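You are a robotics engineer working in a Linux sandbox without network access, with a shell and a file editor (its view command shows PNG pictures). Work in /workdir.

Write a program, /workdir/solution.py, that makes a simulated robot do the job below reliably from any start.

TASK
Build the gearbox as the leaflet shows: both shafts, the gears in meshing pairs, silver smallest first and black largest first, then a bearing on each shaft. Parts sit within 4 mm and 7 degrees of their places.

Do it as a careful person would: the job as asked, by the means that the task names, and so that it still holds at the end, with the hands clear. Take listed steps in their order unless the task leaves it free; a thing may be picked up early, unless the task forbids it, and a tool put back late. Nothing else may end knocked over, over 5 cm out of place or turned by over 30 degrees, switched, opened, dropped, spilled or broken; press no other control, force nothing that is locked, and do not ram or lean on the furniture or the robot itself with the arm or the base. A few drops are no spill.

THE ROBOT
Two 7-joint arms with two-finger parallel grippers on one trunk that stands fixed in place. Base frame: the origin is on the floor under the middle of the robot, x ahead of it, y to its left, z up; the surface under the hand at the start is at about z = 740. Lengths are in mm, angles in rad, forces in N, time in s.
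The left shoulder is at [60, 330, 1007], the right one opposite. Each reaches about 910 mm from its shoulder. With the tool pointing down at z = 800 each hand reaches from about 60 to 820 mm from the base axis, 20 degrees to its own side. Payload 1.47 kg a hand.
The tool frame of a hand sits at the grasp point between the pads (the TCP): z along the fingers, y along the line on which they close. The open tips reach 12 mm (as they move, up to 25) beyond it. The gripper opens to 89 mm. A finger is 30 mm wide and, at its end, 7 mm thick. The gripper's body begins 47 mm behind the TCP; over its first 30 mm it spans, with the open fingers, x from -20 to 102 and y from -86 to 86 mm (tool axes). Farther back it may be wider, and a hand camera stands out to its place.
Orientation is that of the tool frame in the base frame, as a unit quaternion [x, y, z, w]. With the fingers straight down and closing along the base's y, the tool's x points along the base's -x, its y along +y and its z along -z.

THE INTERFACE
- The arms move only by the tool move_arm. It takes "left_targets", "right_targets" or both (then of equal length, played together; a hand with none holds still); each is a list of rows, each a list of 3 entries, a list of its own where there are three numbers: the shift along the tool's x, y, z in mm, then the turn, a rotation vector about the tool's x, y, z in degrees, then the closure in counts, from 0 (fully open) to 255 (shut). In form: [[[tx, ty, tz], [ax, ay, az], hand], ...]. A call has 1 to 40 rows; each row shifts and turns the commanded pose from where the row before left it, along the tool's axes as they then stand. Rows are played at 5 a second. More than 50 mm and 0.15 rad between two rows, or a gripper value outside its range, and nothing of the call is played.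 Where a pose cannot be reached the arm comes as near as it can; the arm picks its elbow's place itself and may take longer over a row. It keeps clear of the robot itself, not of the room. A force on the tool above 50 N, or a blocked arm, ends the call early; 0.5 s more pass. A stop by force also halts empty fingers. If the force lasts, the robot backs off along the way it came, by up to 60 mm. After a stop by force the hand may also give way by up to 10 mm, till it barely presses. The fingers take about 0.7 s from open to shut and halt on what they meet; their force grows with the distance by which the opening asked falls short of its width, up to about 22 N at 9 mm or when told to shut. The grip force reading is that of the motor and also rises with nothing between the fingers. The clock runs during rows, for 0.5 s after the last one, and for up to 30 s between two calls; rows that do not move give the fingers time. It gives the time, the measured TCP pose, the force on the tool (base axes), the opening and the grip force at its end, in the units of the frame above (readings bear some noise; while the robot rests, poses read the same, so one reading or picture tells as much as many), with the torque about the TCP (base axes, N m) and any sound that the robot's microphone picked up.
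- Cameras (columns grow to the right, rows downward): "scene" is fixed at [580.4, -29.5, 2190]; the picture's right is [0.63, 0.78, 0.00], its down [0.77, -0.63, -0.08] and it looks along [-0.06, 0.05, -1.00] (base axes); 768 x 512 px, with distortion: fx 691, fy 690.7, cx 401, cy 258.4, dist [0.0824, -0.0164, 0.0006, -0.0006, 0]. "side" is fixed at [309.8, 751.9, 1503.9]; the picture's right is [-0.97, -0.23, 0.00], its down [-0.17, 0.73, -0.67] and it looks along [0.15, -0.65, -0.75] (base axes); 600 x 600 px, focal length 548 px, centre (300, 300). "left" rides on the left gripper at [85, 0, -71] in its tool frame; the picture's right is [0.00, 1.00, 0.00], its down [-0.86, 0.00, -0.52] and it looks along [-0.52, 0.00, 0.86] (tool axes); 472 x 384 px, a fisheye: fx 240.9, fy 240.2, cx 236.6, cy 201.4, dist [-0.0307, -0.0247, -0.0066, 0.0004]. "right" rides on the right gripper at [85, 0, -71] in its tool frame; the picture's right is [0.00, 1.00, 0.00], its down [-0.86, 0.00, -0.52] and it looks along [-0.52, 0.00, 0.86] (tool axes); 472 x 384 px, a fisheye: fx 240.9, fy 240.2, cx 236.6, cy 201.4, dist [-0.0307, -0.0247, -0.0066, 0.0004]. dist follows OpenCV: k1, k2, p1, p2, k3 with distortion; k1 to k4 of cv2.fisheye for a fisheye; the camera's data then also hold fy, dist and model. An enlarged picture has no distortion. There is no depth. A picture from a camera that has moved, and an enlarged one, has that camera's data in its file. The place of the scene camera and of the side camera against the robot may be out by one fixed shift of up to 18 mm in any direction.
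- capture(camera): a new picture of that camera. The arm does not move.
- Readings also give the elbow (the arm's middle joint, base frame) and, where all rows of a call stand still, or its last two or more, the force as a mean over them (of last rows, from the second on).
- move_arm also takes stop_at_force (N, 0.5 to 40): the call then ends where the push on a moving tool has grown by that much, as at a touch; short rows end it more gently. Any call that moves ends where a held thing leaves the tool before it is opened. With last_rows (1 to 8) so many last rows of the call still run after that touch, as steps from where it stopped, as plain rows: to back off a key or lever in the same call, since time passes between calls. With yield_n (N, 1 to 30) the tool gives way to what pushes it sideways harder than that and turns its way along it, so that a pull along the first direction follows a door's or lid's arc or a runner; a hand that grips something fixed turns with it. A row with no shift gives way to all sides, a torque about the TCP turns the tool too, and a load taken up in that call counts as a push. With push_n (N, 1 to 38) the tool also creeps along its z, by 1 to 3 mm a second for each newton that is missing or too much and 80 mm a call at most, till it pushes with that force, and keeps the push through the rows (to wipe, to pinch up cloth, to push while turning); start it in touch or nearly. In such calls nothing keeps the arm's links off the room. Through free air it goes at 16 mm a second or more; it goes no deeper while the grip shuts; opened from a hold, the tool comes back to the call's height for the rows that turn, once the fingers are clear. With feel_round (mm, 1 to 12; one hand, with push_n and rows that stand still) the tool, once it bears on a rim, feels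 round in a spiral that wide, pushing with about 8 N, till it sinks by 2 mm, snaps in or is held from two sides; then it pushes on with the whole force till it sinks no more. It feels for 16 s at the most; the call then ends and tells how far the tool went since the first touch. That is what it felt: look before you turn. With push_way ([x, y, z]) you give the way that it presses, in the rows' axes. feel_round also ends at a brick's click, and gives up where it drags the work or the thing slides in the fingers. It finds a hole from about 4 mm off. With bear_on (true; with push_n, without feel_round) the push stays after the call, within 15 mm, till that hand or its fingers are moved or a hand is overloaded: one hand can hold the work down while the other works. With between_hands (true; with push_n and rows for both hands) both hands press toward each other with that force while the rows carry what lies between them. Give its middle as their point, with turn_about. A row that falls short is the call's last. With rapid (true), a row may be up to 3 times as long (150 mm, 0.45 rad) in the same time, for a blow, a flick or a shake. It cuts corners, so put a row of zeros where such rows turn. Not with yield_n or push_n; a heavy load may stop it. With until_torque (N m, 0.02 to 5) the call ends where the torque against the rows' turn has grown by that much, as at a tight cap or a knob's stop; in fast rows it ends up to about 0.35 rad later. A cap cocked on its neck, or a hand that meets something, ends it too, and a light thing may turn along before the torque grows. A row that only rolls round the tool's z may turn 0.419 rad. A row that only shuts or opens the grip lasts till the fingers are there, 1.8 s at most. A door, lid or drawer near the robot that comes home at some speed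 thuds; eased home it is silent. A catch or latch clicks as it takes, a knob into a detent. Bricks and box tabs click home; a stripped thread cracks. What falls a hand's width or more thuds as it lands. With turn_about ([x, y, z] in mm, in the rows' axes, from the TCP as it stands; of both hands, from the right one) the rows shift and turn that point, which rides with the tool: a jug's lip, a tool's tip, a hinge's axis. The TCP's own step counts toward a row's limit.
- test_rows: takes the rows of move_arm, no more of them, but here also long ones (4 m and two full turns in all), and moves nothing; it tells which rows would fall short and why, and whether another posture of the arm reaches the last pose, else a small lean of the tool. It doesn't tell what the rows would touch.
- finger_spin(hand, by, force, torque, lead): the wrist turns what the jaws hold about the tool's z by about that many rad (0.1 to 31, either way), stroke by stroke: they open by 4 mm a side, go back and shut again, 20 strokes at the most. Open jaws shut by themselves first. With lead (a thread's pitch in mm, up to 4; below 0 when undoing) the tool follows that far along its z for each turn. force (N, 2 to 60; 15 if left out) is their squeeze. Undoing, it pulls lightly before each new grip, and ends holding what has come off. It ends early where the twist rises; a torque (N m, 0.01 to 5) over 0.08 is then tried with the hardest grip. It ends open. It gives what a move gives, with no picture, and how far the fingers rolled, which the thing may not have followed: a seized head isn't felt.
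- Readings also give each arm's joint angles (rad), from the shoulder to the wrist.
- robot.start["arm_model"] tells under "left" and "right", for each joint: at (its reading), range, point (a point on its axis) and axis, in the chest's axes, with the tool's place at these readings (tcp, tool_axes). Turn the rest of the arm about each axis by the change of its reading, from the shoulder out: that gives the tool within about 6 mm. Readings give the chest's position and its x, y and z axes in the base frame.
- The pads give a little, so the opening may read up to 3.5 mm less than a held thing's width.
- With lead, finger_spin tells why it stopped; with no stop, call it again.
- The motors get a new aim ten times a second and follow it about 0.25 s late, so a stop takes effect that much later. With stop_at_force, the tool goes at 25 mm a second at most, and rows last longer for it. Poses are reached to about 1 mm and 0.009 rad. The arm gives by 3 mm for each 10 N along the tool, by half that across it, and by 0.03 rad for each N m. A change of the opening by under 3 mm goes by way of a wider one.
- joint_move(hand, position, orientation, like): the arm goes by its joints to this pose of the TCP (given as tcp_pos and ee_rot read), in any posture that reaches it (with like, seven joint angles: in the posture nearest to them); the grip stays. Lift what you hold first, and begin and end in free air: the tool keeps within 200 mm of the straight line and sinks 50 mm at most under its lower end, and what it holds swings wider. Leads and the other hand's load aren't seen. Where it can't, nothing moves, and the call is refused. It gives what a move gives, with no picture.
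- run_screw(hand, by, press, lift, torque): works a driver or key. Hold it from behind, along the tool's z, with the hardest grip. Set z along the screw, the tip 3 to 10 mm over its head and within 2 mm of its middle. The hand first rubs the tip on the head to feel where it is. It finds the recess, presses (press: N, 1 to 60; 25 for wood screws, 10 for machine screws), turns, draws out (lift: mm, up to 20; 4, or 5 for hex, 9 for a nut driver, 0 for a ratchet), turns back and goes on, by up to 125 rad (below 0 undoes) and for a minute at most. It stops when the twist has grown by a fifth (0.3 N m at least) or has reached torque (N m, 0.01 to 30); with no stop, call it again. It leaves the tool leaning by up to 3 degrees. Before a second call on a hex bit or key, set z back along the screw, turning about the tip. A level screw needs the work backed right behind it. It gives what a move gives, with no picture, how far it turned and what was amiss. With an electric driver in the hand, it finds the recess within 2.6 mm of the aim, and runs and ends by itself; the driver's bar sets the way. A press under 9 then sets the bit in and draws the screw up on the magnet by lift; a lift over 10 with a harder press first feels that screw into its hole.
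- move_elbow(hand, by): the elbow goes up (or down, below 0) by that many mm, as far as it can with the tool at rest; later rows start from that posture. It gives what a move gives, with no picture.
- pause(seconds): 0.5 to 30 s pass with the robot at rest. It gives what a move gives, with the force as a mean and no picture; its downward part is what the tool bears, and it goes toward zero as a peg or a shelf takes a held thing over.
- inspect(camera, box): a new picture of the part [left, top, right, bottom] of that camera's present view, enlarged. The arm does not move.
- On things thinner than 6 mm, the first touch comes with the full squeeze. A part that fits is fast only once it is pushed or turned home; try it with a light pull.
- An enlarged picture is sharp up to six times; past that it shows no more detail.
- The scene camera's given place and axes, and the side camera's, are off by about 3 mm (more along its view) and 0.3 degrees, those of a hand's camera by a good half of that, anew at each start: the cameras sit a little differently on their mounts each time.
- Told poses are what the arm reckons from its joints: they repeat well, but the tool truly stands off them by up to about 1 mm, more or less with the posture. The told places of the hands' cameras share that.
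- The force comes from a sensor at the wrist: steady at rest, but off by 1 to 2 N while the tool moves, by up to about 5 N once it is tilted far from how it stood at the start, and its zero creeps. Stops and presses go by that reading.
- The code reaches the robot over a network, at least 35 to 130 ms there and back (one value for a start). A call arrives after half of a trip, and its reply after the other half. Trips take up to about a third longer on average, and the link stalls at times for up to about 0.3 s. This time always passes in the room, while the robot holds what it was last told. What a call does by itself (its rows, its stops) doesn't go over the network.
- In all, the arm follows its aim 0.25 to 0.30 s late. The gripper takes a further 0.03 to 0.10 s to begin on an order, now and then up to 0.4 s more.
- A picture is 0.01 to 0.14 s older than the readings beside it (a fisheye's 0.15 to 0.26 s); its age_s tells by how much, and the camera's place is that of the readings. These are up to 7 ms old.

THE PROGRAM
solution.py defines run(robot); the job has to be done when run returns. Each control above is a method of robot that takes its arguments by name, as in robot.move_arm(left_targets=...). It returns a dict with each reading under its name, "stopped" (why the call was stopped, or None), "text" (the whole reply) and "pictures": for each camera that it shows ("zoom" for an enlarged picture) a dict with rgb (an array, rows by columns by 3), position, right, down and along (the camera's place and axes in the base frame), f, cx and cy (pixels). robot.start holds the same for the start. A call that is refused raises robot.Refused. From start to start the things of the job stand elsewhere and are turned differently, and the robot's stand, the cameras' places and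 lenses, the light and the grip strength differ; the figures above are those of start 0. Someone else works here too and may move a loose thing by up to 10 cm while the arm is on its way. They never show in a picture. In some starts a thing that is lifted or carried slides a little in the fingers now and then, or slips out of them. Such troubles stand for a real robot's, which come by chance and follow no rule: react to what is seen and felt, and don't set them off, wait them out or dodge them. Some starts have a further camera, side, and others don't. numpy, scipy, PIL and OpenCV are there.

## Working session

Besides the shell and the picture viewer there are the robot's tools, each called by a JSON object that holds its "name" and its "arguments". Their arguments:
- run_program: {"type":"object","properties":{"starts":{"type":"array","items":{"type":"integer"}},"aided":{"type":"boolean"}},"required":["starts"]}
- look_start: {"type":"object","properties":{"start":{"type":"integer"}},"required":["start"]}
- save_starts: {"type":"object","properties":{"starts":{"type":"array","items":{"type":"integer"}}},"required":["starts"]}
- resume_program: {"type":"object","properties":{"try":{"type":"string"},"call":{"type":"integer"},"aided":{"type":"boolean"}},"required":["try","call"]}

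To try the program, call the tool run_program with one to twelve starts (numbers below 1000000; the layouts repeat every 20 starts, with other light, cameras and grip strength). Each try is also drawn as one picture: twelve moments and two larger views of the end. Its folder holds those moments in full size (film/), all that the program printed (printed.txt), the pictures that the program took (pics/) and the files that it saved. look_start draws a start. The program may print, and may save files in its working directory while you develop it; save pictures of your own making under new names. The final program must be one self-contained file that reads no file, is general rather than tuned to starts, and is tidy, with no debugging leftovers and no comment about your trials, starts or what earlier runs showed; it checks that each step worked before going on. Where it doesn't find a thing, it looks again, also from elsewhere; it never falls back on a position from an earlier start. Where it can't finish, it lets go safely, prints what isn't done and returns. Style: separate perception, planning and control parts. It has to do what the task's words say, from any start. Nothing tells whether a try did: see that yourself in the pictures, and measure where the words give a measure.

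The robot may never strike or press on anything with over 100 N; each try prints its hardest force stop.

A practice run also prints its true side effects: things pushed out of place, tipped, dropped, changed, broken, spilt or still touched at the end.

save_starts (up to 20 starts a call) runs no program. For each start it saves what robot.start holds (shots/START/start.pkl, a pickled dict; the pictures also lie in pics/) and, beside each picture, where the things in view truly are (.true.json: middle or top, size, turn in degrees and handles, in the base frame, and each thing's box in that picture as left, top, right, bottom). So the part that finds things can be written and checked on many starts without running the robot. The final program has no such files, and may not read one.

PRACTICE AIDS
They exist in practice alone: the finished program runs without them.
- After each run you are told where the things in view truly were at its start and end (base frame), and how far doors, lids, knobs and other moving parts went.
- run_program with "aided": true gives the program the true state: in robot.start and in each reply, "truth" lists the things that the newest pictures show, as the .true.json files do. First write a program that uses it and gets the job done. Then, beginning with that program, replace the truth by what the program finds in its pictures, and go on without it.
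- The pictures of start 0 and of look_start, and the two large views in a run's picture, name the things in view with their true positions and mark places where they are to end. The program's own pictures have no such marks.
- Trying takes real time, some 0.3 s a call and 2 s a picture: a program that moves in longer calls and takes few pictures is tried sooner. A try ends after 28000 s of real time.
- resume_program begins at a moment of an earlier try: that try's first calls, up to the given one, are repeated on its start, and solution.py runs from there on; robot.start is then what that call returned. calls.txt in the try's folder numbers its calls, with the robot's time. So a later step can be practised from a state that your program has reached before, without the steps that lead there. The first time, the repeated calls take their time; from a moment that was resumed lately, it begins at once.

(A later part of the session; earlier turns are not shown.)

```bash
cd /workdir; ls; wc -l src/*; cat dev/build.sh; cat src/a_geometry.py src/b_view.py
```

```text
dev
pics
runs
shots
solution.py
src
start0
  217 src/a_geometry.py
  170 src/b_view.py
  106 src/c_case.py
  191 src/d_parts.py
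  285 src/e_plan.py
  170 src/f_arm.py
  394 src/g_job.py
 1533 total
#!/bin/bash
cd /workdir
cat src/[a-z]_*.py > /tmp/clean.py
if [ "$1" = clean ]; then cp /tmp/clean.py solution.py; else cat /tmp/clean.py dev/shim.py > solution.py; fi
python3 -c "import ast;ast.parse(open('/workdir/solution.py').read())" && wc -l solution.py
"""Builds the gearbox: two shafts, four meshing pairs of gears and two bearings.

Lengths are in mm, angles in rad, and places in the robot's base frame.
The file has four parts: the things, perception, planning and control.
"""
from dataclasses import dataclass, field, replace

import cv2
import numpy as np
from scipy.ndimage import maximum_filter
from scipy.spatial.transform import Rotation

# =============================================================================
# The things
# =============================================================================

UP = np.array([0.0, 0.0, 1.0])
TABLE_Z = 740.0
BOARD_Z = 749.0
HOLDER_Z = 771.0
SEAT_Z = 776.0
RIM_Z = 796.0
STACK_BASE = 779.0
STACK_TOP = 864.0
SEAT_SPACING = 40.0
SHAFT_FOOT = 20.0
SHAFT_CHAMFER = 3.0
COLLAR_THICKNESS = 3.0
COLLAR_RADIUS = 10.0
LEAFLET_HALF_WIDTH = 210.0
LEAFLET_TOP = (151.0, 262.0)


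def unit(vector):
    return vector / np.linalg.norm(vector, axis=-1, keepdims=True)


def wrap(angle):
    return (angle + np.pi) % (2 * np.pi) - np.pi


def turn(rotation_vector):
    return cv2.Rodrigues(np.asarray(rotation_vector, float))[0]


def yawed(angle):
    return turn([0.0, 0.0, angle])


def heading(angle):
    angle = np.asarray(angle, float)
    return np.stack([np.cos(angle), np.sin(angle), np.zeros_like(angle)], -1)


def bearing_of(vector):
    return float(np.arctan2(vector[1], vector[0]))


def at_height(point, z):
    return np.array([point[0], point[1], z], float)


def flat_distance(a, b):
    return float(np.hypot(a[0] - b[0], a[1] - b[1]))


@dataclass
class Pose:
    """A place and the three axes of a thing, as the columns of a matrix."""
    place: np.ndarray
    axes: np.ndarray = field(default_factory=lambda: np.eye(3))

    def apply(self, points):
        return np.asarray(points, float) @ self.axes.T + self.place

    def local(self, points):
        return (np.asarray(points, float) - self.place) @ self.axes

    def __mul__(self, other):
        return Pose(self.apply(other.place), self.axes @ other.axes)

    def inverse(self):
        return Pose(-self.place @ self.axes, self.axes.T)

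    def moved(self, shift, rotation=(0.0, 0.0, 0.0)):
        return Pose(self.place + shift, turn(rotation) @ self.axes)

    @property
    def axis(self):
        return self.axes[:, 2]

    @property
    def tilt(self):
        return float(np.arccos(min(1.0, abs(self.axes[2, 2]))))

    @property
    def yaw(self):
        return bearing_of(self.axes[:, 0])


def rotation_vector(axes):
    return Rotation.from_matrix(axes).as_rotvec()


def lean_of(axis):
    """The shortest rotation, as a vector, that takes the vertical to this direction."""
    across = np.cross(UP, axis)
    return across * np.arctan2(np.linalg.norm(across), axis[2]) / (np.linalg.norm(across) + 1e-12)


def levelled(pose):
    return pose.moved(0.0, -lean_of(pose.axis))


def circle(radius, z, centre=(0.0, 0.0), start=0.0, end=2 * np.pi, spacing=1.2):
    """Edge samples along a circle: rows of a point and the edge's direction there."""
    count = max(8, int(radius * (end - start) / spacing))
    angles = start + (end - start) * (np.arange(count) + 0.5) / count
    return np.hstack([heading(angles) * radius + [centre[0], centre[1], z], heading(angles + np.pi / 2)])


def line(start, end, spacing=2.0):
    start, end = np.array(start, float), np.array(end, float)
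    count = max(2, int(np.linalg.norm(end - start) / spacing))
    points = start + np.outer((np.arange(count) + 0.5) / count, end - start)
    return np.hstack([points, np.tile(unit(end - start), (count, 1))])


@dataclass(frozen=True)
class Wheel:
    """A gear or a bearing, about its middle; z is its axis and x runs through a tooth."""
    name: str
    radius: float
    height: float
    circles: tuple
    teeth: int = 0

    def edges(self, eye, spacing=1.2):
        return np.vstack([circle(radius, z, spacing=spacing) for radius, z in self.circles])

    def resting_height(self, tilt):
        """How high its middle is above the floor that it touches."""
        return max(z * np.cos(tilt) + radius * np.sin(tilt) for radius, z in (*self.circles, (self.radius - 1.2, 5.0)))


@dataclass(frozen=True)
class Shaft:
    """A shaft, about the underside of its collar; z points to its top. Its outline is a list of radius and z."""
    name: str
    black: bool
    outline: tuple
    radius: float = 6.0

    @property
    def height(self):
        return self.outline[-1][1]

    def radius_at(self, z):
        radii, heights = np.transpose(self.outline)
        return np.interp(z, heights + 1e-6 * np.arange(len(heights)), radii, left=0.0, right=0.0)

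    def edges(self, eye, spacing=1.2):
        """The edges that show from the point eye. From above, the foot is taken to be in a socket."""
        near, distance = bearing_of(eye), np.hypot(eye[0], eye[1])
        outline = [corner for corner in self.outline if corner[1] >= 0.0 or eye[2] < distance]
        edges = [circle(radius, z, spacing=spacing) for radius, z in outline if z != self.height - SHAFT_CHAMFER]
        for (radius, low), (upper_radius, high) in zip(outline, outline[1:]):
            if radius == upper_radius and high - low > 10.0:
                aside = np.arccos(min(1.0, radius / distance))
                for outward in radius * heading([near - aside, near + aside]):
                    edges.append(line(outward + low * UP, outward + high * UP, 3.0 * spacing))
        edges = np.vstack(edges)
        rays = edges[:, None, :3] + unit(eye - edges[:, None, :3]) * np.arange(1.0, 80.0, 1.5)[:, None]
        return edges[np.all(np.hypot(rays[..., 0], rays[..., 1]) > self.radius_at(rays[..., 2]) - 0.1, axis=1)]


def gear(name, teeth, bore, hub):
    """A gear of module 2, whose pitch radius in mm equals its number of teeth."""
    root = teeth - 2.5
    circles = [(bore, 6.0), (bore + 1.0, 7.0), (hub, 7.0)]
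    circles += [(root, 5.0)] * (root > hub + 1.0) + [(root - 2.5, 5.0)] * (root > hub + 5.0)
    return Wheel(name, teeth + 2.0, 14.0, tuple(circles), teeth)


SIZES = ("smallest", "small", "large", "largest")
SILVER_GEARS = [gear(f"{size} silver gear", teeth, 6.2, 10.2) for size, teeth in zip(SIZES, (13, 16, 19, 22))]
BLACK_GEARS = [gear(f"{size} black gear", teeth, 7.7, 11.7) for size, teeth in zip(SIZES, (18, 21, 24, 27))]
BEARING = Wheel("ball bearing", 16.0, 10.0, ((6.1, 4.2), (6.93, 5.0), (8.67, 5.0), (13.36, 5.0), (15.75, 5.0)))
WHEELS = SILVER_GEARS + BLACK_GEARS + [BEARING]
FOOT = ((4.8, -SHAFT_FOOT), (6.0, 1.5 - SHAFT_FOOT), (6.0, 0.0), (COLLAR_RADIUS, 0.0), (COLLAR_RADIUS, COLLAR_THICKNESS))
SHAFTS = [Shaft("main shaft", False, (*FOOT, (6.0, 3.0), (6.0, 85.0), (4.2, 88.0))),
          Shaft("lay shaft", True, (*FOOT, (7.5, 3.0), (7.5, 57.5), (6.0, 59.0), (6.0, 75.0), (4.2, 78.0)))]


@dataclass(frozen=True)
class Step:
    """A part and its place: on the main seat (0) or the lay seat (1), at height z."""
    kind: object
    seat: int
    z: float

    def __str__(self):
        return f"{self.kind.name} on the {('main', 'lay')[self.seat]} seat"

    def place_in(self, case):
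        return case.apply([self.seat * SEAT_SPACING, 0.0, self.z - SEAT_Z])


def leaflet_steps():
    steps, base = [Step(shaft, seat, SEAT_Z) for seat, shaft in enumerate(SHAFTS)], STACK_BASE
    for pair in [*zip(SILVER_GEARS, reversed(BLACK_GEARS)), (BEARING, BEARING)]:
        steps += [Step(wheel, seat, base + wheel.height / 2) for seat, wheel in enumerate(pair)]
        base += pair[0].height
    return steps


STEPS = leaflet_steps()


# =============================================================================
# Perception
# =============================================================================

class View:
    """A picture with its camera. `mount` corrects the camera's told pose."""

    def __init__(self, picture, mount=None):
        self.picture = picture
        told = Pose(np.array(picture["position"], float),
                    np.column_stack([picture["right"], picture["down"], picture["along"]]))
        self.camera = told * mount if mount else told
        self.rgb = picture["rgb"].astype(np.float32)
        self.tones = np.log(self.rgb + 25.0)
        self.light = cv2.GaussianBlur((self.rgb / 255.0) ** 2.2, (0, 0), 0.7)
        self.size = np.array(self.rgb.shape[1::-1])
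        self.focal = np.array([picture["f"], picture.get("fy", picture["f"])])
        self.centre = np.array([picture["cx"], picture["cy"]]) - 0.5
        self.fields = {}

    def project(self, points, camera=None):
        x, y, z = np.moveaxis((camera or self.camera).local(points), -1, 0)
        model, k = self.picture.get("model"), self.picture.get("dist")
        if model == "fisheye":
            radius = np.hypot(x, y) + 1e-9
            angle = np.minimum(np.arctan2(radius, z), 1.4)
            scale = angle * np.polyval([k[3], k[2], k[1], k[0], 1.0], angle ** 2) / radius
            x, y = x * scale, y * scale
        else:
            x, y = x / np.maximum(z, 1e-3), y / np.maximum(z, 1e-3)
            if k is not None:
                square = np.minimum(x * x + y * y, 1.5)
                scale = np.polyval([k[4], k[1], k[0], 1.0], square)
                x, y = (x * scale + 2 * k[2] * x * y + k[3] * (square + 2 * x * x),
                        y * scale + 2 * k[3] * x * y + k[2] * (square + 2 * y * y))
        return np.stack([x, y], -1) * self.focal + self.centre

    def inside(self, pixels, margin=2.0):
        return np.all((pixels >= margin) & (pixels <= self.size - 1 - margin), axis=-1)

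    def scale_at(self, point):
        """Pixels to the mm, across the line of sight."""
        across = unit(np.cross(point - self.camera.place, self.camera.axes[:, 1]))
        return float(np.linalg.norm(self.project(point + across) - self.project(point)))

    def slide(self, point, z):
        """The point at height z that is seen in the same direction."""
        ray = point - self.camera.place
        return self.camera.place + ray * (z - self.camera.place[2]) / ray[2]

    def edge_field(self, blur):
        blur = max(0.75, round(blur * 4) / 4)
        if blur not in self.fields:
            self.fields[blur] = edge_field(self.tones, blur)
        return self.fields[blur]


def gradients(tones, blur):
    smooth = cv2.GaussianBlur(tones, (0, 0), blur)
    return [cv2.Sobel(smooth, cv2.CV_32F, dx, 1 - dx, scale=blur / 8) for dx in (1, 0)]


def edge_field(tones, blur):
    """Twice the direction of the gradient, as a complex number: of length 1 on a clear edge, else near 0."""
    right, down = gradients(tones, blur)
    energy = (right ** 2 + down ** 2).sum(-1)
    return ((right + 1j * down) ** 2).sum(-1) / (energy + 4.0 * np.median(energy[::4, ::4]) + 3e-4)


def sample(image, pixels):
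    """The image's values at an array of pixel positions of any shape."""
    flat = pixels.reshape(-1, 2).astype(np.float32)
    padded = np.resize(flat, (-(-len(flat) // 1024), 1024, 2))
    values = cv2.remap(image, padded, None, cv2.INTER_LINEAR, borderMode=cv2.BORDER_REPLICATE)
    return values.reshape((-1,) + image.shape[2:])[:len(flat)].reshape(pixels.shape[:-1] + image.shape[2:])


def project_edges(view, edges, pose):
    """The pixels of edge samples, and the normals of the edges in the picture."""
    pixels = view.project(pose.apply(edges[:, :3]))
    along = unit(view.project(pose.apply(edges[:, :3] + 0.05 * edges[:, 3:])) - pixels + 1e-9)
    return pixels, along[:, ::-1] * [-1.0, 1.0]


def match_edges(view, edges, poses, blur, span=0.0):
    """Slides the edge samples, at each pose, up to span mm about in the picture.

    Returns for each pose how well they then lie on the picture's edges (1 at best), and the shifted pose.
    """
    scale = view.scale_at(poses[0].place)
    field = np.pad(view.edge_field(blur * scale), 1)
    stride = max(1, int(1.3 * blur * scale))
    steps = stride * np.arange(-round(span * scale / stride), round(span * scale / stride) + 1)
    shifts = np.stack(np.meshgrid(steps, steps), -1).reshape(-1, 2)
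    results = []
    for pose in poses:
        pixels, normals = project_edges(view, edges, pose)
        cells = np.clip(np.rint(pixels).astype(int) + 1 + shifts[:, None], 0, view.size + 1)
        scores = (field[cells[..., 1], cells[..., 0]] @ (normals @ [1, -1j]) ** 2).real / len(edges)
        results.append((float(scores.max()), shifts[scores.argmax()], pose))
    across = np.linalg.pinv((view.project(poses[0].place + np.eye(3)) - view.project(poses[0].place)).T)
    return [(score, Pose(pose.place + across @ shift, pose.axes)) for score, shift, pose in results]


def best_of(results):
    return max(results, key=lambda result: result[0])


def nearest_edges(view, pixels, normals, reach):
    """For each pixel, how far along its normal the best edge lies, and a weight for it."""
    steps = np.arange(-reach - 1.0, reach + 1.01, 0.5)
    profile = sample(view.light, pixels[:, None] + steps[:, None] * normals[:, None])
    level = profile.mean((1, 2)) + 0.01
    slope = np.linalg.norm(profile[:, 2:] - profile[:, :-2], axis=-1) / level[:, None]
    left, middle, right = slope[:, :-2], slope[:, 1:-1], slope[:, 2:]
    steps = steps[2:-2]
    peaks = np.where((middle >= left) & (middle > right), middle / (middle + 0.5), 0.0)
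    rows = np.arange(len(pixels))
    best = np.argmax(peaks * np.exp(-0.7 * (steps / reach) ** 2), axis=1)
    left, middle, right = left[rows, best], middle[rows, best], right[rows, best]
    between = np.clip(0.5 * (left - right) / np.minimum(left - 2 * middle + right, -1e-6), -0.5, 0.5)
    weights = np.clip(peaks[rows, best] * 4.0 - 0.3, 0.0, 1.0) * view.inside(pixels, reach + 2)
    return steps[best] + 0.5 * between, weights


def fit_edges(sights, state, spread, reaches):
    """Finds the parameters that lay the edge samples on the pictures' edges.

    sights: pairs of a view and its edge samples. state(parameters, view) gives the thing's pose and
    the camera's. spread: how far each parameter may plausibly be from zero. reaches: how far, in
    pixels, the edges are sought in each round. Returns the parameters and the share of samples that fit.
    """
    spread = np.asarray(spread, float)
    values = np.zeros(len(spread))

    def pixels_at(parameters):
        parts = []
        for view, edges in sights:
            pose, camera = state(parameters, view)
            parts.append(view.project(pose.apply(edges[:, :3]), camera))
        return np.vstack(parts)

    share = 0.0
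    for reach in reaches:
        pixels, normals, offsets, weights = pixels_at(values), [], [], []
        for (view, edges), own in zip(sights, np.split(pixels, np.cumsum([len(e) for _, e in sights]))):
            normals.append(project_edges(view, edges, state(values, view)[0])[1])
            offset, weight = nearest_edges(view, own, normals[-1], reach)
            offsets.append(offset)
            weights.append(weight)
        normals, offsets, weights = np.vstack(normals), np.hstack(offsets), np.hstack(weights)
        jacobian = np.column_stack([np.sum((pixels_at(values + step) - pixels) * normals, 1) / 1e-3
                                    for step in np.diag(spread * 1e-3)])
        step, trust = np.zeros(len(spread)), weights
        for _ in range(5):
            step = np.linalg.solve((jacobian.T * trust) @ jacobian + 3.0 * np.eye(len(spread)),
                                   (jacobian.T * trust) @ offsets - 3.0 * values / spread)
            misses = offsets - jacobian @ step
            trust = weights / (1.0 + (misses / (0.25 * reach)) ** 2) ** 2
        values = values + step * spread
        share = float(np.mean(weights * (np.abs(misses) < 0.8)))
    return values, share


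def refine(sights, pose, spread, reaches=(4, 3, 2, 2, 1.5)):
    """Fits a pose; spread gives the freedom of its shift along, and turn about, the base axes."""
    values, share = fit_edges(sights, lambda v, view: (pose.moved(v[:3], v[3:]), None), spread, reaches)
    return pose.moved(values[:3], values[3:]), share
```

```bash
cd /workdir; cat src/c_case.py src/d_parts.py
```

```text
class Map:
    """Pictures laid flat on the plane at height z; where they overlap, the later one counts."""

    def __init__(self, views, low, high, z, step=1.0):
        self.views, self.step = views, step
        xs, ys = np.arange(low[0], high[0], step), np.arange(low[1], high[1], step)
        self.points = np.stack(np.broadcast_arrays(xs[:, None], ys[None, :], z), -1).astype(np.float32)
        self.source = np.full(self.points.shape[:2], -1)
        self.tones = np.zeros(self.points.shape, np.float32)
        depth = np.full(self.source.shape, -np.inf)
        for index, view in enumerate(views):
            pixels = view.project(self.points).astype(np.float32)
            room = np.minimum(pixels, view.size - 1 - pixels).min(-1)
            room = np.where(room > 1, np.minimum(room, 60) + view.focal[0] / 30, -np.inf)
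            mask = room > depth
            self.tones[mask] = sample(view.tones, pixels[mask])
            self.source[mask], depth[mask] = index, room[mask]
        seen = self.source >= 0
        if seen.any():
            self.tones[~seen] = np.median(self.tones[seen], axis=0)

    def filtered(self, image, kernel):
        return cv2.filter2D(image, -1, kernel.astype(np.float32), borderType=cv2.BORDER_REPLICATE)

    def offsets(self, radius):
        steps = np.arange(-round(radius / self.step), round(radius / self.step) + 1) * self.step
        return steps[None, :] + 1j * steps[:, None]

    def ring_mean(self, image, inner, outer):
        distance = np.abs(self.offsets(outer))
        kernel = (distance >= inner) & (distance <= outer)
        return self.filtered(image, kernel / kernel.sum())

    def rough(self):
        """1 where a sharp edge runs, 0 on plain wood or on the table."""
        blur = max(0.7, 0.7 / self.step)
        slope = np.sqrt(sum((part ** 2).sum(-1) for part in gradients(self.tones, blur)))
        return np.clip(slope / 0.05 - 1.0, 0.0, 1.0)

    def peaks(self, score, spacing, count, floor):
        """The cells of the best local maxima."""
        top = (score == maximum_filter(score, int(2 * spacing / self.step) + 1)) & (score > floor) & (self.source >= 0)
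        return sorted(zip(*np.nonzero(top)), key=lambda cell: -score[cell])[:count]

    def view_at(self, cell):
        return self.views[self.source[cell]]


CRANK_CENTRE = (-87.6, 0.0)
BOLT_HOLES = [(85.6, 0.0)] + [(x, side * y) for side in (-1, 1)
                              for x, y in ((-131.5, 27.95), (-83.65, 52.85), (-11.95, 54.8), (53.75, 54.8))]


def case_edges(seats):
    """The case's edges about the main seat, x toward the lay seat; seats: those that are still bare."""
    rim = RIM_Z - SEAT_Z
    edges = [circle(radius, 0.0, CRANK_CENTRE, spacing=2.5) for radius in (14.2, 21.45)]
    edges += [circle(radius, 0.0, (seat * SEAT_SPACING, 0.0), spacing=2.0) for seat in seats for radius in (8.8, 13.15)]
    for hole in BOLT_HOLES:
        outward = bearing_of(np.subtract(hole, CRANK_CENTRE if hole[0] < -50 else (np.clip(hole[0], -5, 47), 0.0)))
        edges += [circle(2.8, rim, hole, spacing=1.6), circle(7.0, rim, hole, outward - 1.3, outward + 1.3, 2.0)]
    edges += [line((-2.0, y, rim), (43.0, y, rim), 3.0) for y in (-54.8, -48.8, 48.8, 54.8)]
    return np.vstack(edges)


def find_case(views, low, high, seats):
    """Finds the case by the dark ring of its crank bearing. Returns its pose, or None."""
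    chart = Map(views, low, high, SEAT_Z, 1.5)
    grey = chart.tones.mean(-1)
    rings = np.minimum(chart.ring_mean(grey, 10.5, 13.5), chart.ring_mean(grey, 22.5, 26.0))
    edges, best, best_share = case_edges(seats), None, 0.3
    for cell in chart.peaks(rings - chart.ring_mean(grey, 15.5, 20.0), 15, 5, 0.1):
        point, view = chart.points[cell].astype(float), chart.view_at(cell)
        poses = [Pose(point - CRANK_CENTRE[0] * heading(yaw), yawed(yaw)) for yaw in np.radians(np.arange(0, 360, 1.5))]
        pose = best_of(match_edges(view, edges, poses, 1.2))[1]
        pose, share = refine([(view, edges)], pose, [3, 3, 5, 1e-6, 1e-6, 0.05])
        if share > best_share:
            best, best_share = pose, share
    return best


def calibrate(views, near, seats):
    """The error of a hand camera's mount, from views of the case with the wrist at several turns.

    Returns the mount's correction and the case's pose, or None if the views do not agree.
    """
    found = [(view, find_case([view], near - 150, near + 150, seats)) for view in views]
    found = [(view, pose) for view, pose in found if pose]
    if len(found) < 2:
        return None
    rows = np.vstack([np.hstack([view.camera.axes, -np.eye(3)[:, :2]]) for view, _ in found])
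    rough = np.linalg.lstsq(rows, np.hstack([SEAT_Z * UP - pose.place for _, pose in found]), rcond=None)[0]
    case = Pose(at_height(rough[3:], SEAT_Z), found[0][1].axes)

    def state(values, view):
        mount = Pose(rough[:3] + values[:3], turn(values[3:6]))
        return case.moved([values[6], values[7], 0.0], [0.0, 0.0, values[8]]), view.camera * mount

    sights = [(view, case_edges(seats)) for view, _ in found]
    values, share = fit_edges(sights, state, [2, 2, 2, 0.005, 0.005, 0.005, 2, 2, 0.02], (3, 2, 1.5, 1.5))
    mount = Pose(rough[:3] + values[:3], turn(values[3:6]))
    if share < 0.4 or np.linalg.norm(mount.place) > 10.0:
        return None
    return mount, state(values, found[0][0])[0]


@dataclass(eq=False)
class Sighting:
    """A part where it was seen. Its kind is None if that isn't known; score runs from 0 to 1."""
    kind: object
    pose: Pose
    score: float
    close_up: bool = False


def tooth_pattern(view, wheel, pose):
    """How clearly the gear's number of teeth shows (0 to 1), and the pose turned so that x meets a tooth.

    The flat crest of each tooth has the colour of the gear's face, whatever lies behind it.
    """
    angles = np.linspace(0.0, 2 * np.pi, 16 * wheel.teeth, endpoint=False)

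    def ring(radius, z):
        return sample(view.tones, view.project(pose.apply(radius * heading(angles) + z * UP)))

    root, hub = wheel.teeth - 2.5, wheel.circles[2][0]
    face = ring(root - 1.2, 5.0) if root > hub + 3.0 else ring(hub - 1.5, 7.0)
    unlike = np.mean([np.abs(ring(root + out, 5.0) - face).mean(-1) for out in (0.8, 1.4, 2.0)], axis=0)
    likeness = np.exp(-unlike / (np.median(unlike) + 0.02))
    wave = np.mean((likeness - likeness.mean()) * np.exp(1j * wheel.teeth * angles)) / (likeness.std() + 0.02)
    return min(1.0, 1.6 * abs(wave)), Pose(pose.place, pose.axes @ yawed(np.angle(wave) / wheel.teeth))


def seal_redness(view, pose):
    """How clearly a bearing's red seal shows against its steel races, from 0 to 1."""
    def redness(radius):
        tones = sample(view.tones, view.project(pose.apply(circle(radius, 5.0)[:, :3])))
        return tones[:, 0] - tones[:, 1:].mean(-1)

    return float(np.clip(np.percentile(redness(11.0), 25) - np.median(redness(14.6)), 0.0, 0.25) / 0.25)


def judge(view, kind, pose):
    edges = kind.edges(pose.local(view.camera.place))
    score = max(0.0, match_edges(view, edges, [pose], 0.2)[0][0])
    if isinstance(kind, Shaft):
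        score *= score
    elif kind is BEARING:
        score *= seal_redness(view, pose)
    else:
        clarity, pose = tooth_pattern(view, kind, pose)
        score = np.sqrt(score * clarity)
    return Sighting(kind, pose, float(score))


LOOSE = [3.0, 3.0, 4.0, 0.15, 0.15, 1e-6]


def recognise(view, guesses, span, freedom, tries=6):
    """The best fitting one of the guesses, which map kinds to poses that may be span mm off."""
    rough = []
    for kind, poses in guesses.items():
        edges = kind.edges(poses[0].local(view.camera.place), 2.0)
        matches = sorted(match_edges(view, edges, poses, 0.45, span), key=lambda match: -match[0])
        rough += [(score * 0.85 ** rank, kind, pose) for rank, (score, pose) in enumerate(matches[:tries])]
    sightings = []
    for _, kind, pose in sorted(rough, key=lambda match: -match[0])[:tries]:
        reach = max(1.5, view.scale_at(pose.place))
        edges = kind.edges(pose.local(view.camera.place))
        pose = refine([(view, edges)], pose, freedom, np.linspace(reach, 1.5, 5))[0]
        sightings.append(judge(view, kind, pose))
    return max(sightings, key=lambda sighting: sighting.score)


def leans(tilt, count):
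    return [turn(tilt * heading(way)) for way in np.linspace(0.0, 2 * np.pi, count, endpoint=False)]


def see_again(view, sighting, span):
    """A closer fit of a part that is thought to lie within span mm of where it was seen."""
    place, axes = sighting.pose.place, sighting.pose.axes
    turns = [np.eye(3)] + (leans(0.18, 6) if isinstance(sighting.kind, Wheel) else [])
    return recognise(view, {sighting.kind: [Pose(place, lean @ axes) for lean in turns]}, span, LOOSE, tries=4)


def resting_poses(view, point, kind, floors):
    """The ways in which a part may rest on one of the floors, if its bore or collar is seen at point."""
    if isinstance(kind, Shaft):
        return [Pose(view.slide(point, HOLDER_Z + COLLAR_THICKNESS) - COLLAR_THICKNESS * UP)]
    half = kind.height / 2
    rests = [(floor + half, np.eye(3)) for floor in floors]
    rests += [(floors[0] + half + 5.0, lean) for lean in leans(0.3, 8) + leans(0.55, 12)]
    return [Pose(view.slide(point, z + half * axes[2, 2]) - half * axes[:, 2], axes) for z, axes in rests]


def identify(view, point, kinds, floors, span):
    """Which of the kinds lies within span mm of the line of sight through point, and how."""
    first = recognise(view, {kind: resting_poses(view, point, kind, floors) for kind in kinds}, span, LOOSE)
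    return max(first, see_again(view, first, 1.5), key=lambda sighting: sighting.score)


def settled(view, sighting, floors):
    """The sighting made exact by what holds for a thing at rest: it is level or it leans, on a floor."""
    kind, pose = sighting.kind, sighting.pose
    sights, turning = [(view, kind.edges(pose.local(view.camera.place)))], [0.05, 0.05, 1e-6]
    if np.sin(pose.tilt) < min(0.2, 3.0 / kind.radius):
        turning = [1e-6] * 3
        pose = refine(sights, levelled(pose), [2.0, 2.0, 4.0] + turning, (2, 1.5, 1.5))[0]
    heights = np.array([HOLDER_Z]) if isinstance(kind, Shaft) else np.array(floors) + kind.resting_height(pose.tilt)
    z = heights[np.argmin(np.abs(heights - pose.place[2]))]
    if abs(z - pose.place[2]) < 3.5:
        pose = refine(sights, Pose(view.slide(pose.place, z), pose.axes), [2.0, 2.0, 1e-6] + turning, (2, 1.5))[0]
    return replace(sighting, pose=pose)


def tooth_phase(view, sighting):
    """A gear's pose with x exactly on a tooth, from the outlines of the teeth's crests in a close-up."""
    teeth, crests = sighting.kind.teeth, []
    for tooth in np.linspace(0.0, 2 * np.pi, teeth, endpoint=False):
        for side in (-1, 1):
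            ends = np.array([[teeth - 2.1, 0.58 * side, 5.0], [teeth + 0.1, 0.38 * side, 5.0]]) @ yawed(tooth).T
            crests.append(line(*ends, 0.5))
    poses = [sighting.pose * Pose(np.zeros(3), yawed(phase / teeth)) for phase in np.radians(np.arange(0, 360, 10))]
    return best_of(match_edges(view, np.vstack(crests), poses, 0.15))[1]


def see_held(view, tool, kind, expected):
    """The part between the fingers, which may have slid or turned from the expected pose in the tool."""
    pivot = np.array([0.0, 0.0, 12.0]) if isinstance(kind, Shaft) else expected.place
    poses = [tool * Pose(pivot + [0.0, 0.0, slide], turn([0.0, pitch, 0.0])) * Pose(expected.place - pivot, expected.axes)
             for pitch in (0.0, -0.1, 0.1, -0.22, 0.22, -0.36, 0.36, -0.55, 0.55) for slide in (0.0, 6.0)]
    part = recognise(view, {kind: poses}, 8.0, [3.0, 3.0, 3.0, 0.1, 0.1, 1e-6])
    if isinstance(kind, Shaft) and part.pose.axis @ poses[0].axis > np.cos(0.05):
        sights = [(view, kind.edges(part.pose.local(view.camera.place)))]
        part.pose = refine(sights, Pose(part.pose.place, poses[0].axes), [3.0] * 3 + [1e-6] * 3, (5, 4, 3, 2, 1.5))[0]
    return part


def see_fitted(view, step, case):
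    """The step's part on its seat's axis, at whatever height it has stopped."""
    rises = np.arange(0.0, 22.0 if isinstance(step.kind, Shaft) else STACK_TOP + 10.0 - step.z, 2.5)
    poses = [Pose(step.place_in(case) + rise * UP) for rise in rises]
    return recognise(view, {step.kind: poses}, 1.0, [0.5, 0.5, 3.0, 0.02, 0.02, 1e-6])


def find_spots(chart, count):
    """Small lone things on a map: for each its point, its view and how well it is ringed, as a bore is."""
    field, offsets = edge_field(chart.tones, 0.7 / chart.step), chart.offsets(15.0)
    radii = np.abs(offsets) + 1e-6
    kernel = (offsets / radii) ** 2 / radii * ((radii > 4.5) & (radii < 14.5))
    kernel /= np.abs(kernel).sum()
    ringed = chart.filtered(field.real.copy(), kernel.real) + chart.filtered(field.imag.copy(), kernel.imag)
    clear = field / (np.abs(field) + 1e-6) * chart.rough()
    straight = np.hypot(chart.ring_mean(clear.real.copy(), 0, 13), chart.ring_mean(clear.imag.copy(), 0, 13))
    busy = chart.ring_mean(np.abs(clear), 0, 13) - straight
    score = np.maximum(ringed, 0.0) + busy - 1.5 * chart.ring_mean(busy, 40, 50)
    return [(chart.points[cell].astype(float), chart.view_at(cell), float(ringed[cell]), float(score[cell]))
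            for cell in chart.peaks(score, 14.0, count, 0.3)]


def find_leaflet(view, low, high):
    """The middle of the standing leaflet's foot, with x the way that it leans; None if it isn't seen."""
    chart = Map([view], low, high, TABLE_Z, 3.0)
    field, offsets, feet = edge_field(chart.tones, 1.0), chart.offsets(LEAFLET_HALF_WIDTH + 60.0), []
    for yaw in np.radians(np.arange(-80, 81, 1.5)):
        turned = offsets * np.exp(1j * yaw)
        foot = (np.abs(turned.imag) < 3.0) * np.sign(LEAFLET_HALF_WIDTH - np.abs(turned.real))
        score = chart.filtered(-(field * np.exp(2j * yaw)).real.astype(np.float32), foot / np.abs(foot).sum())
        feet += [(score[cell], Pose(chart.points[cell].astype(float), yawed(yaw))) for cell in chart.peaks(score, 30, 2, 0.15)]
    corners = [(x, side * LEAFLET_HALF_WIDTH, z) for x, z, side in
               ((0.0, 0.0, -1), (0.0, 0.0, 1), (*LEAFLET_TOP, 1), (*LEAFLET_TOP, -1))]
    outline = np.vstack([line(corners[index - 1], corners[index], 8.0) for index in range(4)])
    matches = []
    for _, foot in sorted(feet, key=lambda found: -found[0])[:30]:
        matches += match_edges(view, outline, [foot.moved(y * foot.axes[:, 1]) for y in (0, -50, 50)], 2.5, 25.0)
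    if not matches or best_of(matches)[0] < 0.3:
        return None
    pose = best_of(matches)[1]
    return Pose(view.slide(pose.place, TABLE_Z), pose.axes)


def open_ground(view, centre, radius, floor, parts):
    """A function that tells how much of the ground under some points shows edges other than the parts'."""
    chart = Map([view], centre - radius, centre + radius, floor, 0.7)
    rough = np.where(chart.source >= 0, chart.rough(), 0.3).astype(np.float32)

    def cells(points):
        return ((points[..., :2] - chart.points[0, 0, :2]) / chart.step)[..., ::-1]

    for part in parts:
        rims = np.vstack([circle(part.kind.radius + 1.5, z * part.kind.height / 2)[:, :3] for z in (-1, 1)])
        outline = np.array([view.slide(point, floor) for point in part.pose.apply(rims)])
        cv2.fillConvexPoly(rough, cv2.convexHull(np.rint(cells(outline)).astype(np.int32)), 0.0)
    rough = cv2.GaussianBlur(rough, (0, 0), 2.0)
    return lambda points: float(sample(rough, cells(points)).mean())
```

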